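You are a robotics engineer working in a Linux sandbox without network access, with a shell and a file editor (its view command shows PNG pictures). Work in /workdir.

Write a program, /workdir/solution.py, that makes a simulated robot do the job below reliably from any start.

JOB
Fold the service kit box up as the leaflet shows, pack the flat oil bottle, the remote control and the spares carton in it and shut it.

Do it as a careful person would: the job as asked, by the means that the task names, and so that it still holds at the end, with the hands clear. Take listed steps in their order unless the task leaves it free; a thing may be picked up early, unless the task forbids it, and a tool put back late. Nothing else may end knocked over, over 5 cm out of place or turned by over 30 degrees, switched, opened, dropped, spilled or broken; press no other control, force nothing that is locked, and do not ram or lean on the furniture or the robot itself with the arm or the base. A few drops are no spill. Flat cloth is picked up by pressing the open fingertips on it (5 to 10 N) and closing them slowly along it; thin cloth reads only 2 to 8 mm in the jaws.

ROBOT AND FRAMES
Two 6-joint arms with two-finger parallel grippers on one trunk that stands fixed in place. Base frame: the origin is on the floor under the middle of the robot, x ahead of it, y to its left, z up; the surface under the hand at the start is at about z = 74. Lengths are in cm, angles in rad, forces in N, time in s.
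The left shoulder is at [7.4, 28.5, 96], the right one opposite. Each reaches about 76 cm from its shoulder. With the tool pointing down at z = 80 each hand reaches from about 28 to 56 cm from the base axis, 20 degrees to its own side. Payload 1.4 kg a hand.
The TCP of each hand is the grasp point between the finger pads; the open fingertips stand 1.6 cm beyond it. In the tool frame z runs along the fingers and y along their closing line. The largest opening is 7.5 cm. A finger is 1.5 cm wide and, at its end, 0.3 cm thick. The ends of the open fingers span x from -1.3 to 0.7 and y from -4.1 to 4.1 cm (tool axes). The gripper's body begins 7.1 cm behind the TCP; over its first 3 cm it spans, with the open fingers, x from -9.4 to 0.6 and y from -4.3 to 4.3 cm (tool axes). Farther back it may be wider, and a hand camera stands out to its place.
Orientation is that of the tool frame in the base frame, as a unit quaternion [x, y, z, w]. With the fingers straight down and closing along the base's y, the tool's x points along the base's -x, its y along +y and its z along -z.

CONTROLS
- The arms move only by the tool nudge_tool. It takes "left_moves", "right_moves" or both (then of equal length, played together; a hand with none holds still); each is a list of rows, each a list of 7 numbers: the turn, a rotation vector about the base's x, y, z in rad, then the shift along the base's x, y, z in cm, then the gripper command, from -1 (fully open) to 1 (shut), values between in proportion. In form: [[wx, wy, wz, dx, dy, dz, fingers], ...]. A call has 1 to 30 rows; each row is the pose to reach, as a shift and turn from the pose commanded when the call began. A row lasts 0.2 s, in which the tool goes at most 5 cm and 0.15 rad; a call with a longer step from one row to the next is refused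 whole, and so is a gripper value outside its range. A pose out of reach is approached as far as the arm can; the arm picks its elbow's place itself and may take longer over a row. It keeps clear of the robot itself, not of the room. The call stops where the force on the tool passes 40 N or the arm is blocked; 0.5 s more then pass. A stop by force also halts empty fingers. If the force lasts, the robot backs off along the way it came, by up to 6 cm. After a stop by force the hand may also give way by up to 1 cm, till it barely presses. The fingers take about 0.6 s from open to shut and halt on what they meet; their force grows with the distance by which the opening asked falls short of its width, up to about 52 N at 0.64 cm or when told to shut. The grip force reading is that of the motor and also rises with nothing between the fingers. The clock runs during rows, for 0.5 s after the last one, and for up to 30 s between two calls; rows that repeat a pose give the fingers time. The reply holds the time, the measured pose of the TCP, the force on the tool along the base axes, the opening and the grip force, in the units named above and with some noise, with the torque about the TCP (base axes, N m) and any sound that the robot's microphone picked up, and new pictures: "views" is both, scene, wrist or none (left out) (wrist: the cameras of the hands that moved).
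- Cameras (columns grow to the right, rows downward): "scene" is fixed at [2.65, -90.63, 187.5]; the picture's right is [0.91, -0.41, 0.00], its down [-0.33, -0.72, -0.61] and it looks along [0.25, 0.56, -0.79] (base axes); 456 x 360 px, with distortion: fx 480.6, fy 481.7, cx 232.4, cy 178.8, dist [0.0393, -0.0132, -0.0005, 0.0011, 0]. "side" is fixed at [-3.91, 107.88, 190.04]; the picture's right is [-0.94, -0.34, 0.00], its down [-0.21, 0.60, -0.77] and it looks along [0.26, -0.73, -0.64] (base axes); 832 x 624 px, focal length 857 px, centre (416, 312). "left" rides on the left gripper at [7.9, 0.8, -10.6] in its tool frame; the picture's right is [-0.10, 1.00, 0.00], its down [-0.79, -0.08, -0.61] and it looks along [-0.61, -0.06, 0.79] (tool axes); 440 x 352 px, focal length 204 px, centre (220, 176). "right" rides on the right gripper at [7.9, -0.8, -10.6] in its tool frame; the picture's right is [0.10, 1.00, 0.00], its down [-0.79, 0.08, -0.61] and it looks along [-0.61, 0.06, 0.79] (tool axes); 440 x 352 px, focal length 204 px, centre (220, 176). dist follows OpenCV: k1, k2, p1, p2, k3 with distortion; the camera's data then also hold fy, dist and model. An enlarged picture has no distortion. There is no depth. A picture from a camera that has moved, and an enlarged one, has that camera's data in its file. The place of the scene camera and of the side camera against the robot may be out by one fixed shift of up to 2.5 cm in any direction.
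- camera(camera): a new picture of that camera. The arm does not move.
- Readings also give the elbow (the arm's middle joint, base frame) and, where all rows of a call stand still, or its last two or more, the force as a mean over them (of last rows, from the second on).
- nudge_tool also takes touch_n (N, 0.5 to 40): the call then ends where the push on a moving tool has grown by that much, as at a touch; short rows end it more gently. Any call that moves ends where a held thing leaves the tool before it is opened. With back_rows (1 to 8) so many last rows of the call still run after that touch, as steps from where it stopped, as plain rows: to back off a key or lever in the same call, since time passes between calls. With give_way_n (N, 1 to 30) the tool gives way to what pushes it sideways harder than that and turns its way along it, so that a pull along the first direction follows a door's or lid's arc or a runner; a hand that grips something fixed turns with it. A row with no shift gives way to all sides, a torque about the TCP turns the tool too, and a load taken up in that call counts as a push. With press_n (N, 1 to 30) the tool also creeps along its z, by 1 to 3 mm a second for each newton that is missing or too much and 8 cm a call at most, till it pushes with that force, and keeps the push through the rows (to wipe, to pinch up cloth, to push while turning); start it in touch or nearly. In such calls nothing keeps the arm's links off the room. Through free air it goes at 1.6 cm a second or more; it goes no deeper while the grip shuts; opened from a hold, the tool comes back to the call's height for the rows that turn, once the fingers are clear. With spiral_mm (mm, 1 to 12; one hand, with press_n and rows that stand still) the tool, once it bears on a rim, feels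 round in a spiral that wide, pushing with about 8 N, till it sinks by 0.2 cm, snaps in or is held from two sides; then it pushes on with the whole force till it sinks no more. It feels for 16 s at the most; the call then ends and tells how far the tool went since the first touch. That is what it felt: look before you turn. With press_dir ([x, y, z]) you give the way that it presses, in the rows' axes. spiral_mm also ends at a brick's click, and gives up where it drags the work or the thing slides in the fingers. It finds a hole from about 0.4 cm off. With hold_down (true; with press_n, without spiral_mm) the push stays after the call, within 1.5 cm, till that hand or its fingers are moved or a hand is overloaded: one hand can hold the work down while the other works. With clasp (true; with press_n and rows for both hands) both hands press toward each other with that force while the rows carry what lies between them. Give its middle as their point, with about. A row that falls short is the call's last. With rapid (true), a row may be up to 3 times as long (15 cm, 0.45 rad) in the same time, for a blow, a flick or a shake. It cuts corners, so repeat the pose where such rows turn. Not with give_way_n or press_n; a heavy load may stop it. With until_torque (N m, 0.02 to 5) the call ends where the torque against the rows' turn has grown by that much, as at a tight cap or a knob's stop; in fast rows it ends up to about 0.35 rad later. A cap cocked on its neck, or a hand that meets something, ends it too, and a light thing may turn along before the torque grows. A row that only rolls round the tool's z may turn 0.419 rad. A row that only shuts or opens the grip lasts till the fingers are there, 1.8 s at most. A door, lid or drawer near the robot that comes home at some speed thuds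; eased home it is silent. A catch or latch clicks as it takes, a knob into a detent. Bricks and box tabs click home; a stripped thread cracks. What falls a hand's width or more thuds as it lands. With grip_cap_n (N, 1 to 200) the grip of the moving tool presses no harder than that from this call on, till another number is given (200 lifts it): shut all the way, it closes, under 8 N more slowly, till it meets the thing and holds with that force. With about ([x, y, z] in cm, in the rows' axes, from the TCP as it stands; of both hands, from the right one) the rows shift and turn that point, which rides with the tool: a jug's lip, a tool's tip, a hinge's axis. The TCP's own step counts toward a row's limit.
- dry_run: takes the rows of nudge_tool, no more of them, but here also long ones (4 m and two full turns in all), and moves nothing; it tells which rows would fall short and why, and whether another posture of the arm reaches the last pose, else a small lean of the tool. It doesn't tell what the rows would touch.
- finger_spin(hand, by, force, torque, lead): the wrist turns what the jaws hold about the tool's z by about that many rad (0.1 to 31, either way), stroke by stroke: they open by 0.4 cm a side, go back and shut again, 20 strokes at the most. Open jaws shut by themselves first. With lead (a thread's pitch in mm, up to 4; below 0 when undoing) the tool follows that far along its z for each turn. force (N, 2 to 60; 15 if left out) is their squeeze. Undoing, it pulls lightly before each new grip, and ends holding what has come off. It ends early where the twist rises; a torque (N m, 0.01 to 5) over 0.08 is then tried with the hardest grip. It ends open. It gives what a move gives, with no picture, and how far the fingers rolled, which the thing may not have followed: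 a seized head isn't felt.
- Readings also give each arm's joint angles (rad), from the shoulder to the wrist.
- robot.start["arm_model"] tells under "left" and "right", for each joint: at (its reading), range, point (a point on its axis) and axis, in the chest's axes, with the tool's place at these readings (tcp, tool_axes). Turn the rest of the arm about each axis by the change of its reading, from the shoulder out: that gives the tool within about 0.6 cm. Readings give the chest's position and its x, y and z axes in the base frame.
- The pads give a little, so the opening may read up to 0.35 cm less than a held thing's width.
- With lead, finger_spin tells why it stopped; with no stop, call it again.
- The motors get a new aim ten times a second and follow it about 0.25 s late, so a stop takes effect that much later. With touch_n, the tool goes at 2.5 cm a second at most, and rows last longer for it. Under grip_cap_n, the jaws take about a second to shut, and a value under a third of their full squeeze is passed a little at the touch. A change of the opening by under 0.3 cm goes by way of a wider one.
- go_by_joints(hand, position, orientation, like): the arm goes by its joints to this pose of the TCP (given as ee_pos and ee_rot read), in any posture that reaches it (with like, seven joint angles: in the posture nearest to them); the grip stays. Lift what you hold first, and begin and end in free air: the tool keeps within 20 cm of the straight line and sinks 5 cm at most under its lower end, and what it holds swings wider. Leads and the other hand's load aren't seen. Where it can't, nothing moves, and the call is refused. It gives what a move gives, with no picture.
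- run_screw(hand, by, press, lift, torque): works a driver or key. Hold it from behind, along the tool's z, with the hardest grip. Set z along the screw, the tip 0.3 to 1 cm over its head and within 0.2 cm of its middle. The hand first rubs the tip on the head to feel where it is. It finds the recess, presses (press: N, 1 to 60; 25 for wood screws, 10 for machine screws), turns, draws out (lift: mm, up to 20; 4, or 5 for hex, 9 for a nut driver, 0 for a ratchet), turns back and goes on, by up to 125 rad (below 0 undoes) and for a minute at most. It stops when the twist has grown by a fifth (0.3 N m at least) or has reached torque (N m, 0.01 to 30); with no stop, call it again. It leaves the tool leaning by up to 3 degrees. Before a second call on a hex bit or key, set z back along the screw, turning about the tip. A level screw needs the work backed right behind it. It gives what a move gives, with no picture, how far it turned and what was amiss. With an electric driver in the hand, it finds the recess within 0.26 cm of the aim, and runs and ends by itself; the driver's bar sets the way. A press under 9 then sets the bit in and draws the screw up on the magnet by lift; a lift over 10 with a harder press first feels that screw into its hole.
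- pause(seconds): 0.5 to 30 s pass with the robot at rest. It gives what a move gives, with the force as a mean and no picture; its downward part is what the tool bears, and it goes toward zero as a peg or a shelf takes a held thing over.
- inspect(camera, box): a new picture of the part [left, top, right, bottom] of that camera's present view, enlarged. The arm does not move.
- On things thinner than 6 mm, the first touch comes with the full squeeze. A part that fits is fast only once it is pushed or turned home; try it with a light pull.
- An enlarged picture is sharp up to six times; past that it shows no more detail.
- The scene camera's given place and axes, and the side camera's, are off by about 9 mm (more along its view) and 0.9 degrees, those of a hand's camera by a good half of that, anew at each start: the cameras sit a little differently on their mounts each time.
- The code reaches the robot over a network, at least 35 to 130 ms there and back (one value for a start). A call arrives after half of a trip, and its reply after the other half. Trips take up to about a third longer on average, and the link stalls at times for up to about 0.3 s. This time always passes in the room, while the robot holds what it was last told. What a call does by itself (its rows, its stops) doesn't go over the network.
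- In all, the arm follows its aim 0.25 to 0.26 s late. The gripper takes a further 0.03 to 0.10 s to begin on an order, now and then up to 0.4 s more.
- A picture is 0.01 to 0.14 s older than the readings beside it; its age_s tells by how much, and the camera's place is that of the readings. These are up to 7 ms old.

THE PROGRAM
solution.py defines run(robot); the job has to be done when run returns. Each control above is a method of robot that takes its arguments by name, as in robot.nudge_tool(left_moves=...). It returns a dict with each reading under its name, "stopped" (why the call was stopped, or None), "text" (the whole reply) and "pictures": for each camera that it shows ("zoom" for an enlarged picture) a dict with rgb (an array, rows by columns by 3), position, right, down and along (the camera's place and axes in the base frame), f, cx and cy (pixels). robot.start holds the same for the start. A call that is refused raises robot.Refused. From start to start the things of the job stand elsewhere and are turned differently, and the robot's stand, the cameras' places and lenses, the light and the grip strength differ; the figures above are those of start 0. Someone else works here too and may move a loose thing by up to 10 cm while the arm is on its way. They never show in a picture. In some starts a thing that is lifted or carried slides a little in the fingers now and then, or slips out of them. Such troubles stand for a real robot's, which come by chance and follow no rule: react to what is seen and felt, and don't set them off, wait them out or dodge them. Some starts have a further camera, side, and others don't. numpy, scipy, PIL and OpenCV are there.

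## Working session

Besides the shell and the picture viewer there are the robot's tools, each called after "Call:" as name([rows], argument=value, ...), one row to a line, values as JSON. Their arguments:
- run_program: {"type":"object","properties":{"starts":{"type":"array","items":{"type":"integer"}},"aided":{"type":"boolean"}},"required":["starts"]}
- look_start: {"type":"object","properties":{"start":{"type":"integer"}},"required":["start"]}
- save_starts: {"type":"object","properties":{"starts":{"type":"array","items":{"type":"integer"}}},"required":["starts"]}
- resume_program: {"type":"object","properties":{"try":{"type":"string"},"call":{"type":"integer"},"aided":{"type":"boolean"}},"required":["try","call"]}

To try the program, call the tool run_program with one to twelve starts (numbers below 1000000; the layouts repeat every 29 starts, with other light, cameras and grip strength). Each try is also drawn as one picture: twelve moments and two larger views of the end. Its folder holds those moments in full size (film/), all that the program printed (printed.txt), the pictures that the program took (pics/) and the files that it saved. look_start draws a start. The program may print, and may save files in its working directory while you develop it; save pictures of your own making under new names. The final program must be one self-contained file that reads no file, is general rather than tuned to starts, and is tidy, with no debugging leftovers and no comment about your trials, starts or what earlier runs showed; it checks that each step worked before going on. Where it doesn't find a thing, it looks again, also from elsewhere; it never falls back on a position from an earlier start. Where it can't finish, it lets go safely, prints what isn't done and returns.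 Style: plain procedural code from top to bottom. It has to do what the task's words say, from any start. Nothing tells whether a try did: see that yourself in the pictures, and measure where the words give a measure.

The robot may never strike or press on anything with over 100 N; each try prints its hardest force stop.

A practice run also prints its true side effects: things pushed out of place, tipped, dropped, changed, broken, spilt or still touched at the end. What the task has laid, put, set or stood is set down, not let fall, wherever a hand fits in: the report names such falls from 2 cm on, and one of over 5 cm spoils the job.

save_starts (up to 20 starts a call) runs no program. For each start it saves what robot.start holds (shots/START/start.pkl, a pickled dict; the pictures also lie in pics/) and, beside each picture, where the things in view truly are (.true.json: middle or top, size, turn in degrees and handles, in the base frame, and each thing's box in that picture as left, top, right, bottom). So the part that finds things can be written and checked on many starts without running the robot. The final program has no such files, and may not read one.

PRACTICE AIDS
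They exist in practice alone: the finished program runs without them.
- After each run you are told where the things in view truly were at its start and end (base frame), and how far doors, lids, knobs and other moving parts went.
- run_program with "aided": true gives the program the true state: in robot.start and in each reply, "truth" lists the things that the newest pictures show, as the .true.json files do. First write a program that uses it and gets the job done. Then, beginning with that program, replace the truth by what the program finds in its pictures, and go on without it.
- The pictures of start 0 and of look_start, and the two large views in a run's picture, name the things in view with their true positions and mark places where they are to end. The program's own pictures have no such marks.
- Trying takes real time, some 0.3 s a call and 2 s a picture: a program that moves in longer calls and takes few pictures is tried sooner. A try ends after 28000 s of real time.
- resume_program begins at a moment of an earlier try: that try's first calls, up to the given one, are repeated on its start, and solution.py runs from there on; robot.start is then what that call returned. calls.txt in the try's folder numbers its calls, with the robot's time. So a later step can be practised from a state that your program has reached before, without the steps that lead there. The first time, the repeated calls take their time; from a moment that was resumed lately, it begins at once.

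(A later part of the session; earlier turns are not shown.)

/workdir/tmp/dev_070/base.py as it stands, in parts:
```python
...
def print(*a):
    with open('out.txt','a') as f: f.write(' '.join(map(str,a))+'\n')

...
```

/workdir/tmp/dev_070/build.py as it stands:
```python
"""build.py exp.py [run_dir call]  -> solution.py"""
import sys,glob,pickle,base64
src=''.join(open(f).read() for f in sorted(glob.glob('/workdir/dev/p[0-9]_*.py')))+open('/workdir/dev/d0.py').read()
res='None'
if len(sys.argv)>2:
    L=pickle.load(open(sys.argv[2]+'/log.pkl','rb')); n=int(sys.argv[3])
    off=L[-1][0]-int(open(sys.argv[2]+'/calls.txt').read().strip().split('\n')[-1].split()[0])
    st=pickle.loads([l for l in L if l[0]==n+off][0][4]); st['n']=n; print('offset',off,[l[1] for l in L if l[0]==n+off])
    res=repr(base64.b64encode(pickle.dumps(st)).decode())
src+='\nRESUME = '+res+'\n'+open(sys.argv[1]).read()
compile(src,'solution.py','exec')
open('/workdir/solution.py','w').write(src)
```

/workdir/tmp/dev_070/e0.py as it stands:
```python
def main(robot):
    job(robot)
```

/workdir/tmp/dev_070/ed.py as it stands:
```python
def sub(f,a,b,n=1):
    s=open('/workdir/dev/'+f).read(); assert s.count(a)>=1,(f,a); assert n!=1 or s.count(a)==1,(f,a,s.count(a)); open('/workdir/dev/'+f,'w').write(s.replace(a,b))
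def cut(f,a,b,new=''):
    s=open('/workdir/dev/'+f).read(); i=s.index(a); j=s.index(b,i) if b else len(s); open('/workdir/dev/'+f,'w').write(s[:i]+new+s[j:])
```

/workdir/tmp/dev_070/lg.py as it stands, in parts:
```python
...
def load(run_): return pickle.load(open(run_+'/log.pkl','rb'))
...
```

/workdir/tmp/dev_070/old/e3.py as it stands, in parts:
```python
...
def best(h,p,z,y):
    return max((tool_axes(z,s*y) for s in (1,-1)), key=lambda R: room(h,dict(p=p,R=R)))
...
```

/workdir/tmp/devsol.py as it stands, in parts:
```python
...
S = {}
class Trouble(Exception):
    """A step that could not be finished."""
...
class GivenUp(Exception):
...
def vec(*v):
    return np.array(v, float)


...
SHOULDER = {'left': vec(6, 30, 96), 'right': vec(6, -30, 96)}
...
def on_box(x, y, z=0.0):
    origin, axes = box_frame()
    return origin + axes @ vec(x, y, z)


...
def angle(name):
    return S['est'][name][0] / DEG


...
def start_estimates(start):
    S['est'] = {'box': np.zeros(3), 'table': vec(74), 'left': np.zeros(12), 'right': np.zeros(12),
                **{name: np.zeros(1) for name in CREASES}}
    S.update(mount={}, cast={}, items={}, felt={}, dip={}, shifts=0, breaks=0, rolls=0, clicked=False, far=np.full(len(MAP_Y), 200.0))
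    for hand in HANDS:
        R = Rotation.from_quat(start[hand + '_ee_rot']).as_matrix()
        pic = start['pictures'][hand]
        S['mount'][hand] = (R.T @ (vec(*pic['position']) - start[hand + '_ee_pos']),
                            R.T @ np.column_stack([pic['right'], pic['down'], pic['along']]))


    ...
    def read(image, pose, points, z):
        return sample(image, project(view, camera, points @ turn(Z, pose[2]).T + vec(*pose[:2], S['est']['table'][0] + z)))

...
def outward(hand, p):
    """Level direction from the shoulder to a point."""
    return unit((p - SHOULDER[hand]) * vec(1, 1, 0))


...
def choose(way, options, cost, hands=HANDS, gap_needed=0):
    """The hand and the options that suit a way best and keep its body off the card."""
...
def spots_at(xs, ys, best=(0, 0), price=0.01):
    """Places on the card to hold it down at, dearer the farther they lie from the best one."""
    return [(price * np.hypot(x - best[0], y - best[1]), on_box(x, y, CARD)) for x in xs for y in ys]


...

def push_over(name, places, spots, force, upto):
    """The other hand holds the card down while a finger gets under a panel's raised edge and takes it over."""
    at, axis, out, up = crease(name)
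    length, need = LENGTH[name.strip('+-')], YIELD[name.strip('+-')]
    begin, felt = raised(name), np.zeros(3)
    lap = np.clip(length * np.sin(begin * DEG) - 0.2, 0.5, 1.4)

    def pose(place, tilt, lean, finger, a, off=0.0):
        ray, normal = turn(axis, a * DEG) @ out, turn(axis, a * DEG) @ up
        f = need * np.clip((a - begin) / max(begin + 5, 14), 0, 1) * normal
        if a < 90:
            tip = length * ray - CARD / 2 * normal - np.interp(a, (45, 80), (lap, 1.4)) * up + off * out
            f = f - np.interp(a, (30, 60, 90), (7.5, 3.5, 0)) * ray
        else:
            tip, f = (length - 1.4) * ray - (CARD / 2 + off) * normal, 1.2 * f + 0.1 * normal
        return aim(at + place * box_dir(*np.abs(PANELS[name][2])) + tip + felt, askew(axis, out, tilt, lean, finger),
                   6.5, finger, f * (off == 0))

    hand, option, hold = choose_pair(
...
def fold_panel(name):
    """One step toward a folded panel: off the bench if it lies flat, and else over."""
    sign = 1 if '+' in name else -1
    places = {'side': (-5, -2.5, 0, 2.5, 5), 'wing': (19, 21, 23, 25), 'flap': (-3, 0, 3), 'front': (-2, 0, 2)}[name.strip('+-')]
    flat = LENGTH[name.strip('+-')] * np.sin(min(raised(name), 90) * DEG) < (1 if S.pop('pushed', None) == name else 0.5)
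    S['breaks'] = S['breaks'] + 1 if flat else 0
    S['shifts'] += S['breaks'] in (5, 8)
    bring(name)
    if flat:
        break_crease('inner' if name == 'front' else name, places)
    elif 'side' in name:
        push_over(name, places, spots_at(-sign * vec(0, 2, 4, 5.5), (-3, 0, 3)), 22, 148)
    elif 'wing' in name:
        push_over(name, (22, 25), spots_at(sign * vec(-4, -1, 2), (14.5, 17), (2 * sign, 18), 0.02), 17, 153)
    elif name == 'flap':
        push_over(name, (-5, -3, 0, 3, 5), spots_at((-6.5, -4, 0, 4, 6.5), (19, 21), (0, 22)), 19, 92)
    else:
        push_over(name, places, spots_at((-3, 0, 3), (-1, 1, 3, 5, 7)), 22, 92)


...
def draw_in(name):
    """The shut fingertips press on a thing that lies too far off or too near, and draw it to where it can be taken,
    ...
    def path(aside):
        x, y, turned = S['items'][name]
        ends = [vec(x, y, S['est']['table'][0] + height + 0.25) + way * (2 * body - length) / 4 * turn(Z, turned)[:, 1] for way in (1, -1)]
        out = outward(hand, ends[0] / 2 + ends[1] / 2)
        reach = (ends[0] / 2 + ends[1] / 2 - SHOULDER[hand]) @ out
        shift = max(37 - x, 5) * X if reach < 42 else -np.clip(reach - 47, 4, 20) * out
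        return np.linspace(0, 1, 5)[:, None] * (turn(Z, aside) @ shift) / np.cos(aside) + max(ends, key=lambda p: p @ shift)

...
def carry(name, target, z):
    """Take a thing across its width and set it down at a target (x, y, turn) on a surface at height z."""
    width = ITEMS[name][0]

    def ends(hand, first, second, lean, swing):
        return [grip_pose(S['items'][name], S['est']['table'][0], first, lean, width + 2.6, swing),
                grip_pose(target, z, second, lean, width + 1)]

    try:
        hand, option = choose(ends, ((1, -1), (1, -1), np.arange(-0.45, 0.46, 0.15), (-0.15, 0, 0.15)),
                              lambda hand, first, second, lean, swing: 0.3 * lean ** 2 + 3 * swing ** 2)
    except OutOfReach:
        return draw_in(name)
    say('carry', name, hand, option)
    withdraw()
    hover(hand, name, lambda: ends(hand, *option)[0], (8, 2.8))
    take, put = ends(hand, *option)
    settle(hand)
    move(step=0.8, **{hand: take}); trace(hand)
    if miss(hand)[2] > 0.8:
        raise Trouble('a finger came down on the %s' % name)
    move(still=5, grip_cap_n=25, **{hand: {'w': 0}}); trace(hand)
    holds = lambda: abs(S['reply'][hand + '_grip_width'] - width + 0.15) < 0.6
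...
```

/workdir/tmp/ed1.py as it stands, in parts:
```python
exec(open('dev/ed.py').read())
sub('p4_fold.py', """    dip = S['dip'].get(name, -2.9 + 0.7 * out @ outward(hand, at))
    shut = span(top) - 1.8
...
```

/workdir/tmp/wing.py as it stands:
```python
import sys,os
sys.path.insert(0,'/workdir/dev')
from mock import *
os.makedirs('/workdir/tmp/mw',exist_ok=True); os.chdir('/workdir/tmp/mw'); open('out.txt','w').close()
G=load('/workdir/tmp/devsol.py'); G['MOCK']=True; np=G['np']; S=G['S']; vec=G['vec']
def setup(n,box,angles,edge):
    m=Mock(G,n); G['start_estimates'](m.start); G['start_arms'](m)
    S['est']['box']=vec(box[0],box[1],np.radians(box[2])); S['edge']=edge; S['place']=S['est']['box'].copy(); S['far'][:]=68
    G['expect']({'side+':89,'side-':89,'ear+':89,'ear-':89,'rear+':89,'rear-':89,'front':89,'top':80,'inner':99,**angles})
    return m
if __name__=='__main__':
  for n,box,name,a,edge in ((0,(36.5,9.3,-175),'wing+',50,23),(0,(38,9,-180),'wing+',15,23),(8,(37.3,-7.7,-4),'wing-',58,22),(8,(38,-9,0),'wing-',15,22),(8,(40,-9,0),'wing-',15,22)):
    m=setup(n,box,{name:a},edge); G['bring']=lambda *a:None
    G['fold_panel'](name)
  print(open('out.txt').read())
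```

View /workdir/tmp/w.png

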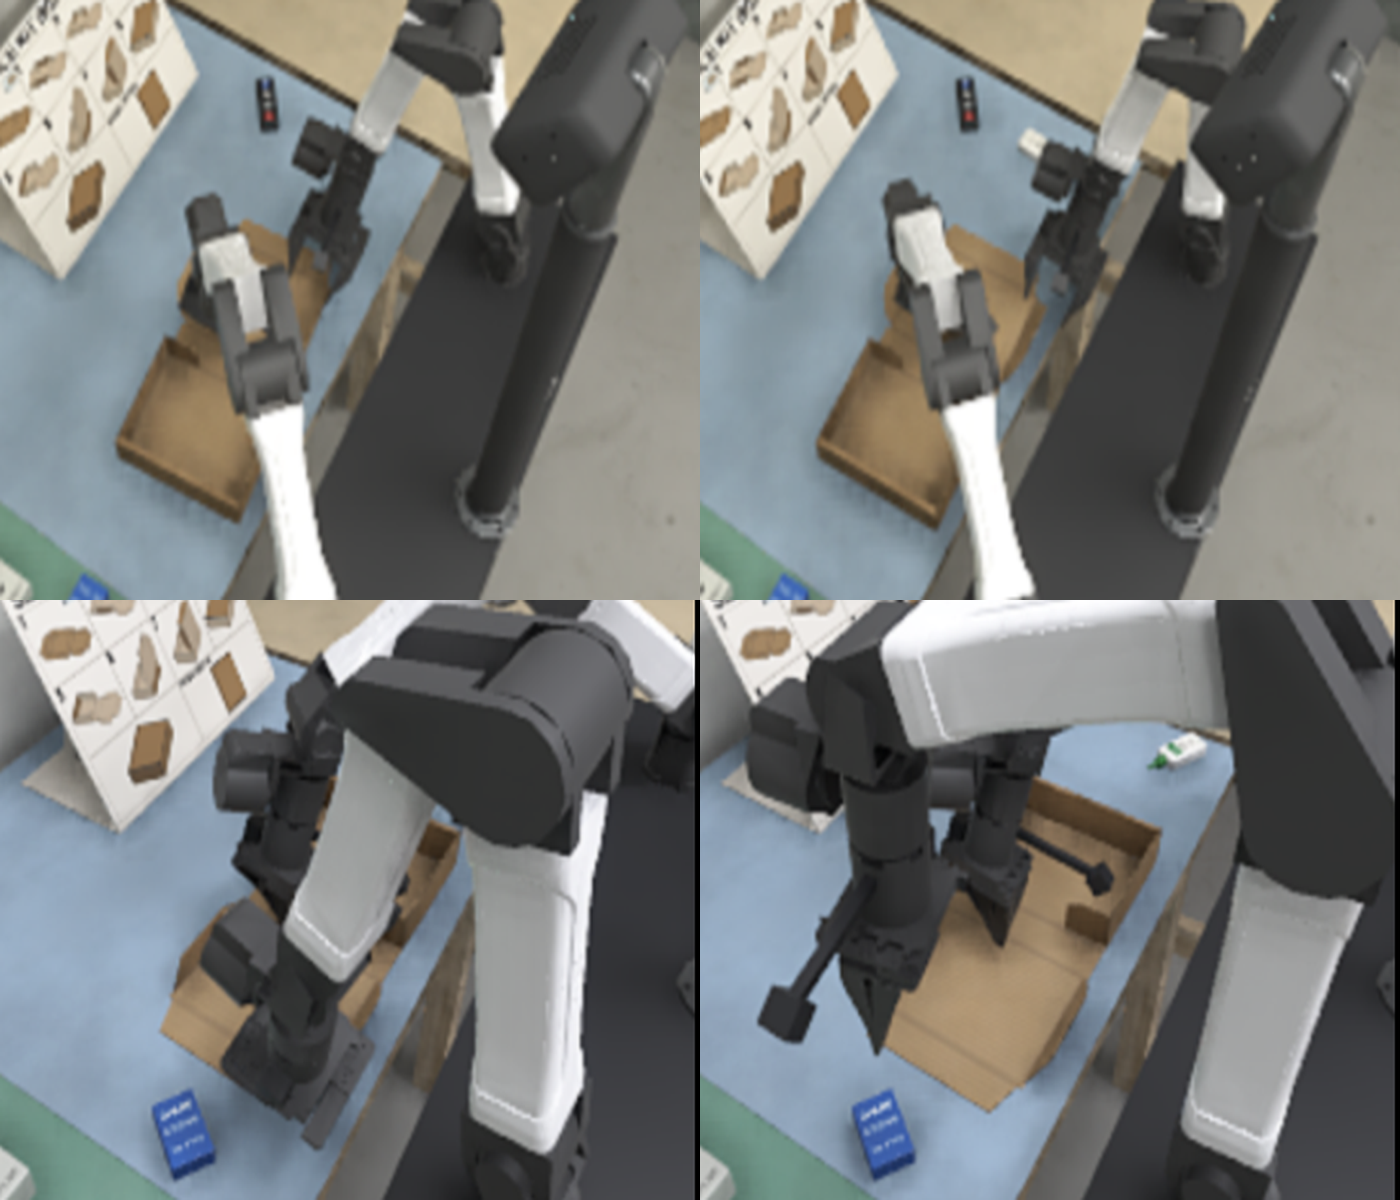

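```bash
cd /workdir; cat > tmp/wl.py <<'E'
import glob,re
full=[]
for f in sorted(glob.glob('/workdir/runs/06[5-9]_start*/out.txt')):
    L=open(f).read().split('\n')
    for i,l in enumerate(L):
        m=re.match(r'\[(\d+)\] push (wing.) (\w+) (\(.*?\)) hold (.*)',l)
        if not m: continue
        near=(m.group(2)=='wing-')==(m.group(3)=='left')
        mx=0;seg=[]
        for k in L[i+1:]:
            seg.append(k)
            a=re.search(re.escape(m.group(2))+r'=(\d+)',k)
            if a: mx=max(mx,int(a.group(1)))
            if 'SEEN' in k or 'TROUBLE' in k: break
        if near:
            print(f.split('/')[-2],m.group(1),m.group(3)[0],m.group(4),m.group(5),'max',mx,'n',len(seg))
            if mx<135: full.append((f,l,seg))
for f,l,seg in full[-2:]:
    print(f,l); print('\n'.join(s[:170] for s in seg))
E
python3 tmp/wl.py | cut -c1-190; grep -n "wing" dev/p2_box.py
```

```text
065_start1 383 r (25, -0.06, -0.45, -1) (4.0, 2.0, 17.0, -0.16, -0.19) max 168 n 15
065_start10 460 l (25, -0.2, 0.3, 1) (3.52, 1.0, 14.5, 0.18, 0.17) max 98 n 15
065_start10 497 l (25, -0.2, 0.3, 1) (3.97, 1.0, 17.0, -0.02, 0.34) max 158 n 13
065_start10 522 l (25, -0.2, 0.3, 1) (3.97, 1.0, 17.0, -0.02, 0.34) max 158 n 12
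065_start13 442 l (25, -0.2, 0.3, 1) (3.53, 1.0, 14.5, 0.17, 0.18) max 161 n 15
065_start21 449 l (25, -0.2, 0.3, 1) (3.35, 1.0, 14.5, 0.19, 0.16) max 158 n 17
065_start24 440 l (25, -0.2, 0.3, 1) (3.46, 1.0, 14.5, 0.18, 0.17) max 157 n 15
065_start3 598 l (25, -0.2, 0.3, 1) (5.72, -2.0, 14.5, 0.0, 0.34) max 80 n 15
065_start3 624 l (25, -0.2, 0.3, 1) (4.04, 1.0, 17.0, 0.01, 0.34) max 142 n 10
065_start3 663 l (25, -0.2, 0.45, 1) (4.38, -2.0, 17.0, -0.15, 0.21) max 164 n 12
065_start4 472 l (25, -0.2, 0.3, 1) (3.55, 1.0, 14.5, 0.19, 0.16) max 154 n 17
065_start5 426 l (25, -0.2, 0.3, 1) (3.51, 1.0, 14.5, 0.18, 0.17) max 101 n 16
065_start5 453 l (25, -0.2, 0.3, 1) (4.05, 1.0, 17.0, -0.01, 0.34) max 149 n 13
065_start5 475 l (25, -0.2, 0.3, 1) (4.06, 1.0, 17.0, -0.01, 0.34) max 158 n 12
065_start6 424 l (25, -0.06, 0.3, 1) (2.39, -2.0, 17.0, -0.16, 0.19) max 161 n 17
065_start8 427 l (25, -0.13, 0.15, 1) (3.78, -2.0, 14.5, 0.07, 0.48) max 86 n 16
065_start8 454 l (25, -0.2, 0.3, 1) (4.02, 1.0, 17.0, -0.04, 0.34) max 82 n 13
065_start8 479 l (25, -0.2, 0.3, 1) (4.03, 1.0, 17.0, -0.03, 0.34) max 83 n 13
065_start8 504 l (25, -0.2, 0.3, 1) (4.03, 1.0, 17.0, -0.03, 0.34) max 82 n 13
065_start8 529 l (25, -0.2, 0.3, 1) (4.04, 1.0, 17.0, -0.03, 0.34) max 82 n 13
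065_start8 552 l (25, -0.2, 0.3, 1) (4.04, 1.0, 17.0, -0.03, 0.34) max 82 n 13
065_start8 575 l (25, -0.2, 0.3, 1) (4.05, 1.0, 17.0, -0.03, 0.34) max 83 n 13
066_start12 384 l (25, -0.2, 0.3, 1) (4.18, -2.0, 17.0, -0.03, 0.34) max 156 n 17
066_start13 395 l (25, -0.2, 0.3, 1) (3.86, 1.0, 14.5, 0.17, 0.18) max 159 n 16
066_start14 437 l (25, -0.06, 0.45, -1) (3.97, -2.0, 14.5, -0.02, 0.34) max 167 n 16
066_start15 469 l (25, -0.2, 0.3, 1) (3.94, 1.0, 14.5, 0.19, 0.16) max 152 n 20
066_start16 384 l (25, -0.2, 0.3, 1) (3.78, 1.0, 14.5, 0.18, 0.17) max 156 n 16
066_start17 400 l (25, -0.13, 0.3, 1) (4.15, 1.0, 14.5, -0.0, 0.34) max 162 n 18
066_start17 427 l (25, -0.2, 0.3, 1) (4.18, 1.0, 14.5, 0.18, 0.17) max 162 n 12
066_start18 407 l (25, -0.2, 0.3, 1) (5.84, -2.0, 14.5, -0.0, 0.34) max 156 n 15
066_start2 509 l (25, -0.13, 0.45, 1) (4.88, -2.0, 17.0, -0.16, 0.2) max 160 n 18
066_start20 402 l (25, -0.06, 0.45, 1) (4.07, -2.0, 17.0, -0.16, 0.2) max 156 n 15
066_start23 481 l (25, -0.2, 0.3, 1) (4.09, 1.0, 14.5, 0.17, 0.18) max 157 n 17
066_start25 394 l (25, -0.2, 0.3, 1) (3.8, 1.0, 14.5, 0.18, 0.17) max 153 n 16
066_start8 394 l (25, -0.2, 0.3, 1) (3.84, 1.0, 14.5, 0.16, 0.19) max 81 n 19
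066_start8 421 l (25, -0.2, 0.3, 1) (4.18, 1.0, 14.5, 0.16, 0.18) max 160 n 14
069_start107 452 l (25, -0.06, 0.45, 1) (4.13, -2.0, 17.0, -0.16, 0.2) max 157 n 15
069_start114 384 l (25, -0.13, 0.3, 1) (2.91, -2.0, 17.0, -0.16, 0.19) max 161 n 16
069_start117 374 r (25, -0.06, -0.45, -1) (4.06, 2.0, 17.0, -0.16, -0.2) max 154 n 17
069_start120 496 l (25, -0.2, 0.3, 1) (3.84, 1.0, 14.5, 0.19, 0.16) max 160 n 17
069_start126 501 l (25, -0.2, 0.3, 1) (3.71, 1.0, 14.5, 0.17, 0.18) max 146 n 17
069_start126 541 l (25, -0.2, 0.3, 1) (4.03, 1.0, 14.5, 0.17, 0.18) max 162 n 11
069_start128 497 l (25, -0.13, 0.3, 1) (4.09, 1.0, 14.5, -0.03, 0.34) max 148 n 19
069_start128 529 l (25, -0.2, 0.3, 1) (4.03, 1.0, 14.5, 0.16, 0.19) max 158 n 12
069_start131 447 l (25, -0.2, 0.3, 1) (3.94, 1.0, 14.5, 0.19, 0.16) max 94 n 19
069_start131 486 l (25, -0.2, 0.3, 1) (4.11, 1.0, 14.5, 0.18, 0.17) max 157 n 13
069_start137 427 l (25, -0.2, 0.3, 1) (3.64, 1.0, 14.5, 0.19, 0.16) max 159 n 17
069_start140 500 l (25, -0.2, 0.3, 1) (3.84, 1.0, 14.5, 0.18, 0.17) max 157 n 16
/workdir/runs/066_start8/out.txt [394] push wing- left (25, -0.2, 0.3, 1) hold (3.84, 1.0, 14.5, 0.16, 0.19)
[397]  R 1.0,14.5,0.3 miss -0.0,0.2,0.6 tilt 10,11 w 0.0 42N f 0,0,-17 F -1,-0,21 box [38.2, -6.5, 74.1] 1.0 t0
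[401]  L -13.5,25.0,0.1 miss -0.5,-0.1,-0.0 tilt 11,-18 w 6.56 3N f 5,0,0 F -7,-3,-3 rear-=90 box [38.2, -6.5, 74.2] 1.0 t0
[402]  L -13.1,25.0,1.6 miss 1.6,0.2,0.3 tilt 15,-17 w 6.56 3N f 7,0,-0 F -7,2,0 wing-=52
[403]  L -12.8,25.0,1.9 miss 1.7,0.1,0.4 tilt 15,-17 w 6.56 2N f 7,0,-0 F -6,-0,0 wing-=62 box [38.2, -6.5, 74.2] 0.0 t0
[404]  L -11.8,25.0,2.4 miss 1.3,0.1,0.3 tilt 15,-17 w 6.54 2N f 5,-2,-3 F -3,-1,-3 wing-=69
[405]  L -10.7,25.0,2.7 miss 0.7,0.1,0.1 tilt 13,-17 w 6.56 2N f 5,0,-0 F -6,-1,-1 wing-=76
[406]  L -9.8,25.0,2.7 miss 0.1,0.1,-0.1 tilt 12,-17 w 6.56 2N f 6,-1,-2 F -6,1,1 wing-=79
[407]  L -9.2,25.0,2.5 miss -0.4,0.2,-0.2 tilt 11,-17 w 6.56 2N f 5,-1,-3 F -6,2,2 
[408]  L -8.7,25.0,2.3 miss -0.9,0.2,-0.4 tilt 10,-17 w 6.56 2N f 5,-1,-4 F -7,-0,2 wing-=80
[409]  L -8.7,25.0,2.3 miss -0.8,0.2,-0.4 tilt 10,-17 w 6.56 3N f 6,-1,-4 F -8,1,1 box [38.1, -6.5, 74.2] 0.0 t0
[410]  L -8.4,25.0,2.0 miss -1.1,0.2,-0.3 tilt 9,-17 w 6.56 3N f 6,-1,-3 F -8,0,4 
[411]  L -8.4,25.0,2.0 miss -1.1,0.3,-0.4 tilt 9,-17 w 6.56 4N f 7,-1,-4 F -9,1,2 wing-=81 box [38.1, -6.5, 74.1] 0.0 t0
[412]  L -8.4,25.0,2.0 miss -0.8,0.3,-0.4 tilt 10,-17 w 6.58 4N f 8,-2,-4 F -9,1,3 box [38.1, -6.5, 74.1] -1.0 t0
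[413]  L -8.1,25.0,1.7 miss -0.9,0.2,-0.4 tilt 10,-17 w 6.58 4N f 8,-2,-5 F -9,2,4 wing-=80 box [38.1, -6.5, 74.2] -1.0 t0
[414]  L -7.9,25.0,1.4 miss -1.1,0.2,-0.4 tilt 9,-17 w 6.56 4N f 8,-2,-4 F -10,1,4 
[415]  L -7.9,25.0,1.4 miss -0.3,0.5,-0.4 tilt 11,-16 w 6.58 4N f 8,-2,-4 F -9,1,1 wing-=79 box [38.1, -6.5, 74.2] -3.0 t0
[416]  R 1.0,14.5,0.3 miss 0.9,0.4,0.7 tilt 11,12 w 0.0 42N f 0,0,-17 F 1,-2,20 rear+=85 box [38.0, -6.5, 74.2] -4.0 t0
[417]  L -12.4,25.0,8.5 miss 0.2,0.1,0.0 tilt 12,-17 w 6.5 0N f 0,0,0 F 1,1,-1 wing-=46 box [38.0, -6.4, 74.2] -4.0 t0
[421] SEEN t=1092 [0.73 0.62] [38.6  -5.93 -0.06] err [ 0.05 -0.01 -0.  ] wing-=46/46
/workdir/runs/069_start131/out.txt [447] push wing- left (25, -0.2, 0.3, 1) hold (3.94, 1.0, 14.5, 0.19, 0.16)
[450]  R 1.0,14.5,0.3 miss -0.3,0.4,0.1 tilt 11,11 w 0.0 42N f 0,0,-17 F 1,0,18 box [46.5, -9.0, 74.1] -2.0 t0
[454]  L -13.5,25.0,0.1 miss -0.8,0.0,-0.1 tilt 10,-18 w 6.55 3N f 5,0,0 F -8,0,2 box [46.5, -9.0, 74.2] -2.0 t0
[455]  L -13.5,25.0,1.6 miss 1.3,0.1,0.3 tilt 14,-17 w 6.55 3N f 7,0,-0 F -6,-0,-0 wing-=53 box [46.5, -9.0, 74.1] -2.0 t0
[456]  L -13.1,25.0,1.9 miss 1.3,0.1,0.2 tilt 14,-17 w 6.54 3N f 7,0,-0 F -6,1,-1 wing-=58 box [46.5, -9.0, 74.2] -2.0 t0
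[457]  L -12.1,25.0,2.4 miss 1.2,0.1,0.2 tilt 14,-17 w 6.52 2N f 5,0,0 F -4,-2,-1 wing-=72 box [46.5, -9.0, 74.2] -3.0 t0
[458]  L -11.1,25.0,2.7 miss 0.5,0.1,0.1 tilt 12,-17 w 6.54 2N f 5,0,-0 F -7,0,1 wing-=78
[459]  L -10.2,25.0,2.7 miss 0.1,0.0,-0.0 tilt 12,-18 w 6.55 3N f 6,0,-1 F -8,2,2 wing-=88
[460]  L -9.5,25.0,2.5 miss -0.2,0.1,0.0 tilt 11,-17 w 6.54 2N f 5,0,-2 F -6,0,3 wing-=94
[461]  L -9.1,25.0,2.3 miss -0.7,0.1,-0.1 tilt 10,-17 w 6.54 2N f 5,-0,-4 F -6,1,4 wing-=92
[462]  L -9.1,25.0,2.3 miss -0.8,0.1,-0.4 tilt 10,-17 w 6.55 3N f 6,-1,-5 F -9,0,3 
[463]  L -8.7,25.0,2.0 miss -1.3,0.1,-0.6 tilt 9,-17 w 6.55 4N f 6,-1,-5 F -8,-1,3 wing-=85
[464]  L -8.7,25.0,2.0 miss -1.3,0.1,-0.7 tilt 8,-17 w 6.57 3N f 7,-1,-5 F -9,0,3 top=80 wing-=84
[465]  L -8.7,25.0,2.0 miss -1.1,0.3,-0.7 tilt 9,-17 w 6.57 4N f 8,-1,-5 F -8,1,4 box [46.4, -9.0, 74.1] -4.0 t0
[466]  L -8.4,25.0,1.7 miss -1.2,0.3,-0.5 tilt 9,-17 w 6.57 4N f 8,-1,-5 F -10,0,5 box [46.4, -9.0, 74.2] -4.0 t0
[467]  L -8.2,25.0,1.4 miss -1.4,0.3,-0.5 tilt 9,-17 w 6.57 4N f 8,-1,-5 F -10,1,4 wing-=82 box [46.4, -9.1, 74.2] -4.0 t0
[468]  L -8.2,25.0,1.4 miss -0.5,0.5,-0.7 tilt 10,-16 w 6.57 4N f 9,-2,-5 F -9,1,2 wing-=79 box [46.2, -9.2, 74.2] -7.0 t0
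[469]  R 1.0,14.5,0.3 miss 0.6,0.2,0.2 tilt 12,10 w 0.0 41N f 0,0,-17 F 2,-0,18 box [46.1, -9.2, 74.2] -8.0 t0
[470]  L -12.7,25.0,8.5 miss 0.1,-0.0,0.1 tilt 12,-18 w 6.5 0N f 0,0,0 F -1,1,-1 wing-=49
[474] SEEN t=1163 [0.73 0.56] [44.69 -9.14 -0.15] err [ 0.06  0.06 -0.  ] wing-=49/48
25:            ('wing', 'lid', (9.7, 0), -sign * Y,
```

```bash
cd /workdir; sed -n 25,27p dev/p2_box.py; grep -n -A4 "^ITEMS" dev/p2_*.py | cut -c1-170; python3 - <<'E'
exec(open('dev/ed.py').read())
sub('p4_fold.py',"def push_over(name, places, spots, force, upto):","def push_over(name, places, spots, force, upto, bolder=0):")
sub('p4_fold.py',"""a finger gets under a panel's raised edge and takes it over.\"\"\"""","""a finger gets under a panel's raised edge and takes it over.
    The bolder it is, the harder it pushes and the longer it stays high on the panel.\"\"\"""")
sub('p4_fold.py',"""1.2 * f + 0.1 * normal
""","""1.2 * f + 0.1 * normal
        early = bolder * np.interp(a, (68, 84, 126, 150), (0, 1, 1, 0))
        tip, f = tip + 0.15 * early * up - bolder * np.interp(a, (84, 114), (0, 0.35)) * out, f - 1.3 * early * out
""")
sub('p4_fold.py',"""        push_over(name, (22, 25), spots_at(sign * vec(-4, -1, 2), (14.5, 17), (2 * sign, 18), 0.02), 17, 153)
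""","""        S['pushes'][name] = S['pushes'].get(name, 0) + 1 if angle(name) > 30 else 0
        bolder = (0, 1.5, 2.5, 1, 3)[S['pushes'][name] % 5] * (angle(name) < 72)
        S['shifts'] += S['pushes'][name] in (3, 6)
        push_over(name, (22, 25), spots_at(sign * vec(-4, -1, 2), (14.5, 17), (2 * sign, 18), 0.02), 20 if bolder else 17, 153, bolder)
""")
sub('p2_see.py',"felt={}, dip={},","felt={}, dip={}, pushes={},")
sub('p5_pack.py',"""    try:
        hand, option = choose(ends, ((1, -1), (1, -1), np.arange(-0.45, 0.46, 0.15), (-0.15, 0, 0.15)),
                              lambda hand, first, second, lean, swing: 0.3 * lean ** 2 + 3 * swing ** 2)
    except OutOfReach:
        return draw_in(name)
""","""    def best(count):
        try:
            return choose(lambda hand, *o: ends(hand, *o)[:count], ((1, -1), (1, -1), np.arange(-0.45, 0.46, 0.15), (-0.15, 0, 0.15)),
                          lambda hand, first, second, lean, swing: 0.3 * lean ** 2 + 3 * swing ** 2)
        except OutOfReach:
            return None, None

    hand, option = best(2)
    if hand is None:
        taker = best(1)[0]
        if taker is None or np.linalg.norm(target[:2] - SHOULDER[taker][:2]) < 52 or z == S['est']['table'][0]:
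            return draw_in(name)
        S['place'][:2], S['shifts'] = S['est']['box'][:2] - 3.5 * outward(taker, on_box(0, 0))[:2], 0
        raise Trouble('the box is too far from the hand that can take the %s' % name)
""")
E
python3 dev/build.py dev/e0.py; cp solution.py tmp/devsol.py; cp tmp/solution_070.py solution.py
cat > tmp/pk.py <<'E'
import sys; sys.path.insert(0,'/workdir/tmp')
from wing import *
ang={'wing+':96,'wing-':97,'flap':59,'back':22}
for name,pose in (('oil bottle',(37.1,-31.6,13)),('oil bottle',(51,-28,19)),('remote control',(54.3,-29.3,62)),('spares carton',(39.7,40.6,-8))):
  row=[]
  for bx in ((39.5,11.4,179),(38,11,180),(38,9,180),(37.3,8.7,180),(38,7,180),(36,6,180),(43,7,180),(43,3,180)):
    m=setup(1,bx,ang,23); S['items']={name:vec(pose[0],pose[1],np.radians(pose[2]+90))}
    G['bring']=lambda *a:None; G['draw_in']=lambda n:row.append('DRAW')
    class Ok(Exception): pass
    def w(): raise Ok
    G['withdraw']=w
    try: G['pack'](name)
    except Ok: row.append('ok')
    except G['Trouble'] as e: row.append('MOVE%s'%np.round(S['place'][:2],1))
  print(name,pose,row)
E
python3 tmp/pk.py
```

```text
            ('wing', 'lid', (9.7, 0), -sign * Y,
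             [(9.7, 13.5), (10.8, 13.7), (12, 14.8), (13, 16.4), (13.75, 18), (13.75, 26), (9.7, 27.6)])):
        PANELS[name + side] = (parent, (sign * point[0], point[1]), axis, [(sign * x, y) for x, y in outline[::sign]])
dev/p2_see.py:312:ITEMS = {'oil bottle': (3.8, 10.7, 2.0, 7.5, 1.6, (-5.9, 0)),
dev/p2_see.py-313-         'remote control': (3.6, 9.6, 1.7, 9.6, -3.1, (5.9, 0)),
dev/p2_see.py-314-         'spares carton': (4.4, 6.6, 2.0, 6.6, 0, (0, 3))}
dev/p2_see.py-315-
dev/p2_see.py-316-
oil bottle (37.1, -31.6, 13) ['ok', 'ok', 'ok', 'ok', 'ok', 'ok', 'ok', 'ok']
oil bottle (51, -28, 19) ['ok', 'ok', 'ok', 'ok', 'ok', 'ok', 'ok', 'DRAW']
remote control (54.3, -29.3, 62) ['ok', 'ok', 'ok', 'ok', 'ok', 'ok', 'ok', 'ok']
spares carton (39.7, 40.6, -8) ['ok', 'ok', 'ok', 'ok', 'ok', 'ok', 'ok', 'ok']
```

```bash
cd /workdir; sed -n 520,650p runs/070_start146/calls.txt | awk '{printf "%s:%s%s ", $1,$2,substr($4,1,1)}'; echo; ls runs/070_start146/pics | tail -130 | grep png | tr '\n' ' '; cat runs/070_start146/pics/$(ls runs/070_start146/pics | grep json | tail -1)
```

```text
520:1281.2n 521:1283.4n 522:1285.2n 523:1286.2n 524:1287.4n 525:1288.6n 526:1289.5n 527:1290.5n 528:1293.3n 529:1295.9n 530:1299.0n 531:1305.7n 532:1306.5n 533:1311.1n 534:1313.5n 535:1316.3n 536:1320.7n 537:1322.1n 538:1324.1n 539:1329.7n 540:1338.3p 541:1341.5n 542:1343.3n 543:1345.0n 544:1347.4n 545:1350.2n 546:1355.1n 547:1360.0n 548:1361.8n 549:1363.5n 550:1366.8n 551:1367.8n 552:1368.8n 553:1370.1n 554:1372.7n 555:1375.9n 556:1378.2n 557:1380.5n 558:1384.7n 559:1388.5n 560:1390.0n 561:1392.9n 562:1393.9n 563:1394.8n 564:1395.8n 565:1397.2n 566:1399.8n 567:1403.0n 568:1406.1n 569:1411.0n 570:1415.2n 571:1418.7n 572:1420.1n 573:1422.6n 574:1423.6n 575:1424.6n 576:1425.6n 577:1427.0n 578:1428.8n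 579:1432.0n 580:1434.1n 581:1439.0n 582:1443.2n 583:1447.0n 584:1448.5n 585:1451.4n 586:1452.4n 587:1453.4n 588:1454.3n 589:1455.7n 590:1458.3n 591:1461.5n 592:1464.6n 593:1469.5n 594:1473.9n 595:1477.3n 596:1478.9n 597:1481.8n 598:1482.8n 599:1483.7n 600:1484.7n 601:1486.1n 602:1487.9n 603:1491.1n 604:1493.3n 605:1498.3n 606:1502.5n 607:1506.3n 608:1507.8n 609:1510.7n 610:1511.7n 611:1513.0n 612:1515.7n 613:1518.8n 614:1522.1n 615:1527.0n 616:1531.1n 617:1534.5n 618:1535.9n 619:1538.8n 620:1539.8n 621:1540.7n 622:1541.7n 623:1543.1n 624:1544.9n 625:1548.1n 626:1550.3n 627:1555.2n 628:1559.3n 629:1562.7n 630:1564.2n 631:1567.1n 632:1568.1n 633:1569.0n 634:1570.0n 635:1571.4n 636:1574.0n 637:1576.8n 638:1579.9n 639:1584.8n 640:1586.3n 641:1587.5n 642:1588.4n 643:1589.6n 
389_right.png 404_left.png 404_right.png 417_left.png 417_right.png 431_left.png 431_right.png 454_left.png 454_right.png 466_left.png 466_right.png 481_left.png 481_right.png 509_left.png 509_right.png 524_left.png 524_right.png 550_left.png 550_right.png 569_left.png 569_right.png 590_left.png 590_right.png 605_left.png 605_right.png 607_right.png 608_right.png 614_right.png 616_left.png 616_right.png 618_right.png 619_right.png 626_right.png 628_left.png 628_right.png 631_right.png 632_right.png 639_right.png 641_left.png 641_right.png 643_right.png 644_right.png 651_right.png 653_left.png 653_right.png 655_right.png 656_right.png 664_right.png 666_left.png 666_right.png 668_right.png 669_right.png 674_right.png 676_left.png 676_right.png 678_right.png 679_right.png 686_right.png 688_left.png 688_right.png 690_right.png 691_right.png 699_right.png 701_left.png 701_right.png {"position": [39.78, -31.57, 105.16], "right": [-0.9973, -0.0732, -0.0141], "down": [-0.0534, 0.5695, 0.8202], "along": [-0.052,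 0.8188, -0.5718], "f": 204.5, "cx": 220.0, "cy": 176.0, "age_s": 0.09}
```

```bash
cd /workdir; python3 - <<'E'
from PIL import Image, ImageDraw
import json
n=['605_right','607_right','608_right','614_right','618_right','619_right','626_right','631_right','632_right','639_right','644_right','651_right']
o=Image.new('RGB',(440*4,352*3))
for i,k in enumerate(n):
    im=Image.open('runs/070_start146/pics/%s.png'%k).convert('RGB'); j=json.load(open('runs/070_start146/pics/%s.json'%k))
    ImageDraw.Draw(im).text((4,4),k+' '+str(j['position']),fill='red'); o.paste(im,(i%4*440,i//4*352))
o.save('tmp/w.png')
E
cat > tmp/pk2.py <<'E'
import sys; sys.path.insert(0,'/workdir/tmp')
from wing import *
ang={'wing+':96,'wing-':97,'flap':59,'back':22}
for name,pose in (('oil bottle',(37.1,-31.6,13)),):
  for yaw in (176,180,184):
   for x in (38,39.5,41,42.5):
    row=[]
    for y in (9,10.5,12,13.5):
      m=setup(1,(x,y,yaw),ang,23); S['items']={name:vec(pose[0],pose[1],np.radians(pose[2]+90))}
      G['bring']=lambda *a:None; G['draw_in']=lambda n:row.append('DRAW')
      class Ok(Exception): pass
      def w(): raise Ok
      G['withdraw']=w
      try: G['pack'](name)
      except Ok: row.append('ok')
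      except G['Trouble'] as e: row.append('MOVE%s'%np.round(S['place'][:2],1))
    print(yaw,x,row)
E
python3 tmp/pk2.py
```

```text
176 38 ['ok', 'ok', 'ok', 'ok']
176 39.5 ['ok', 'ok', 'ok', 'MOVE[37.4 10.7]']
176 41 ['ok', 'ok', 'MOVE[38.8  9.3]', 'MOVE[38.8 10.8]']
176 42.5 ['ok', 'MOVE[40.2  7.9]', 'MOVE[40.2  9.4]', 'MOVE[40.3 10.8]']
180 38 ['ok', 'ok', 'ok', 'ok']
180 39.5 ['ok', 'ok', 'ok', 'MOVE[37.4 10.7]']
180 41 ['ok', 'ok', 'MOVE[38.8  9.3]', 'MOVE[38.8 10.8]']
180 42.5 ['MOVE[40.1  6.4]', 'MOVE[40.2  7.9]', 'MOVE[40.2  9.4]', 'MOVE[40.3 10.8]']
184 38 ['ok', 'ok', 'ok', 'MOVE[35.9 10.7]']
184 39.5 ['ok', 'ok', 'MOVE[37.3  9.3]', 'MOVE[37.4 10.7]']
184 41 ['ok', 'MOVE[38.7  7.9]', 'MOVE[38.8  9.3]', 'MOVE[38.8 10.8]']
184 42.5 ['MOVE[40.1  6.4]', 'MOVE[40.2  7.9]', 'MOVE[40.2  9.4]', 'MOVE[40.3 10.8]']
```

View /workdir/tmp/w.png

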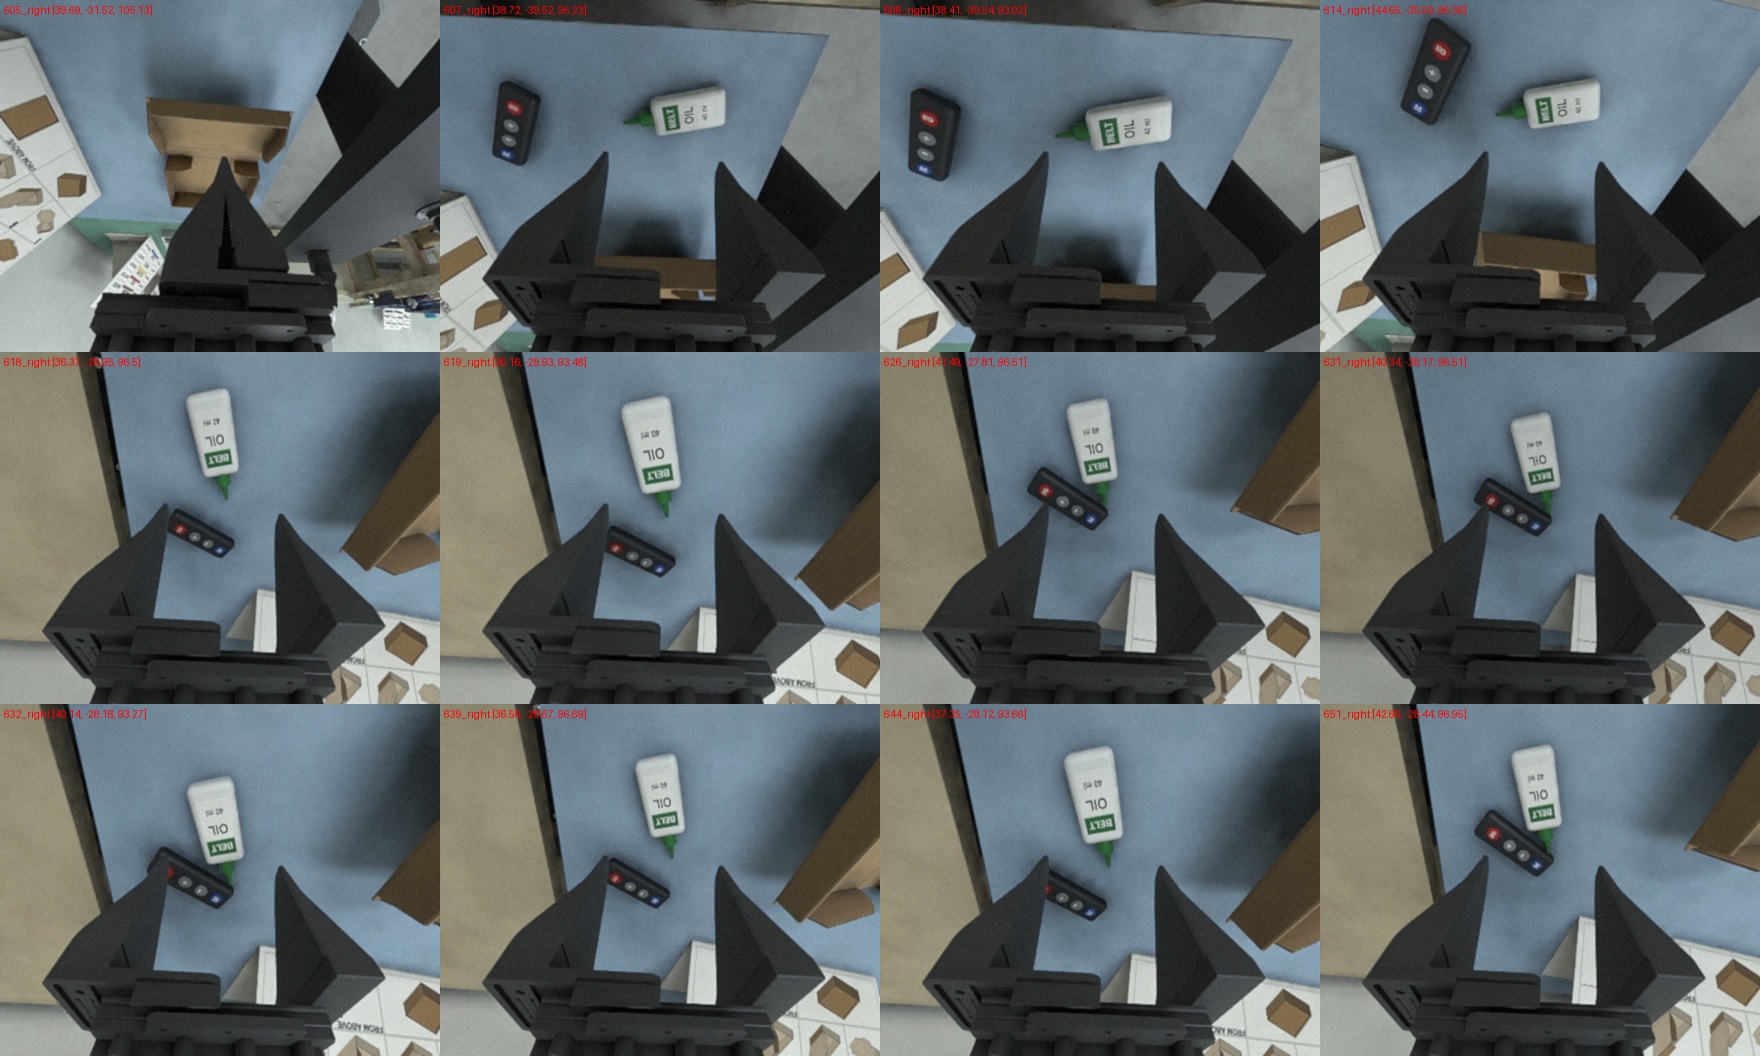

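```bash
cd /workdir; cat dev/e0.py; python3 - <<'E'
exec(open('dev/ed.py').read())
sub('p5_pack.py',"- 3.5 * outward(taker","- 4.5 * outward(taker")
E
sed -n 90,140p dev/d0.py | cut -c1-200; cat dev/out.sh
```

```text
def main(robot):
    job(robot)
FEET = [(70,-2,72,-34),(66,-8,76,26),(56,36,65,-4),(71,29,73,-12),(76,4,80,36),(68,27,72,-12),(66,-26,70,12),(60,-30,72,5),(69,-38,69,5),(64,15,66,-24),(72,20,78,-20),(53,14,67,-25),(59,27,65,-15),(72
def gauged(b):
    g, at = S['gauge'], S['anchor']
    return np.r_[(turn(Z, g[2]) @ vec(*(b[:2] - at[:2]), 0))[:2] + at[:2] + g[:2], b[2] + g[2]]
def true_free():
    x, y = np.meshgrid(MAP_X, MAP_Y, indexing='ij')
    return (x > S['edge'] + 1) & (x < S['far'][None] - 2) & (y > -48) & (y < 42) & ((y < 32) | (x < 42))
_find_blank, _map_bench, _find_item, _survey, _track = find_blank, map_bench, find_item, survey, track
def wrap(a, p=2 * np.pi): return (a + p / 2) % p - p / 2
def find_blank(views):
    note('find_blank', views=ids(views))
    ok = MOCK or _find_blank(views)
    if 'box' in S['T']:
        S['anchor'] = true_box(S['T']); S['gauge'] = np.zeros(3); S['anchor'][2] = S['est']['box'][2] + wrap(S['anchor'][2] - S['est']['box'][2])
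        if MOCK: S['est']['box'] = S['anchor'].copy()
        S['lay'] = int(np.argmin(np.linalg.norm(np.array(LAYOUT) - S['anchor'][:2], axis=1)))
    say('blank', ok, S['est']['box'], S.get('anchor'))
    return ok
def survey():
    a = np.ones(1) if MOCK else _survey()
    if 'anchor' in S: S['gauge'] = S['est']['box'] - S['anchor']
    say('layout', S.get('lay'), 'gauge', S.get('gauge'), S['est']['table'], 'agree', a)
    return a
def map_bench(views):
    note('map_bench', views=ids(views))
    if not MOCK: return _map_bench(views)
    S['edge'] = EDGES[S['lay']] + S['gauge'][0]; x0, y0, x1, y1 = FEET[S['lay']]
    ends = sorted([(y0, x0), (y1, x1)])
    S['far'] = np.where((MAP_Y > ends[0][0] - 2) & (MAP_Y < ends[1][0] + 2), np.interp(MAP_Y, *zip(*ends)), 200.0)
    S['free'] = true_free()
def find_item(name, views, near=None, least=0.4):
    note('find_item', name=name, views=ids(views), near=near)
    if MOCK and near is not None: return near.copy()
    if MOCK and S['items'].get(name) is not None: return S['items'][name]
    x = S['T'].get(name); b = x and gauged(vec(*x['centre'][:2], np.radians(x['yaw'])))
    if MOCK: return b
    f = _find_item(name, views, near, least)
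    if x and f is not None:
        d = f - b; d[2] = wrap(d[2], np.pi); say('item', name, f, 'err', d, *(['z', x['centre'][2], 'tilt', x['tilt']] if x['tilt'] > 3 else []), 'WRONG' * bool(np.abs(d * (1, 1, 10)).max() > 2))
    else: say('item', name, f, 'true', b, 'NONE' * (f is None))
    return f
def track(views, name):
    note('track', name=name, views=ids(views))
    if MOCK: return np.ones(1)
    a = _track(views, name); T = S['T']
    if 'box' not in T:
        say('SEEN t=%.0f' % S['reply']['time_s'], a, S['est']['box'], ' '.join('%s=%.0f' % (n, angle(n)) for n in CREASES if abs(angle(n)) > 2.5))
        return a
    b = gauged(true_box(T)); d = S['est']['box'] - b; d[2] = wrap(d[2])
    tol = lambda n: 5 if 'side' in n or 'wing' in n else 9 if 'ear' in n or n == 'front' else 16
    off = {n: T[n]['now'] for n in CREASES if n in T and abs(T[n]['now'] - angle(n)) > tol(n)}
cat /workdir/runs/$1/out.txt | sed -E -e 's/np.float64//g' -e 's/([0-9]\.[0-9]{2})[0-9]{6,}(e-[0-9]+)?/\1/g' -e 's/-0\.0\b/0/g' -e 's/ +/ /g' | cut -c1-${2:-170}
```

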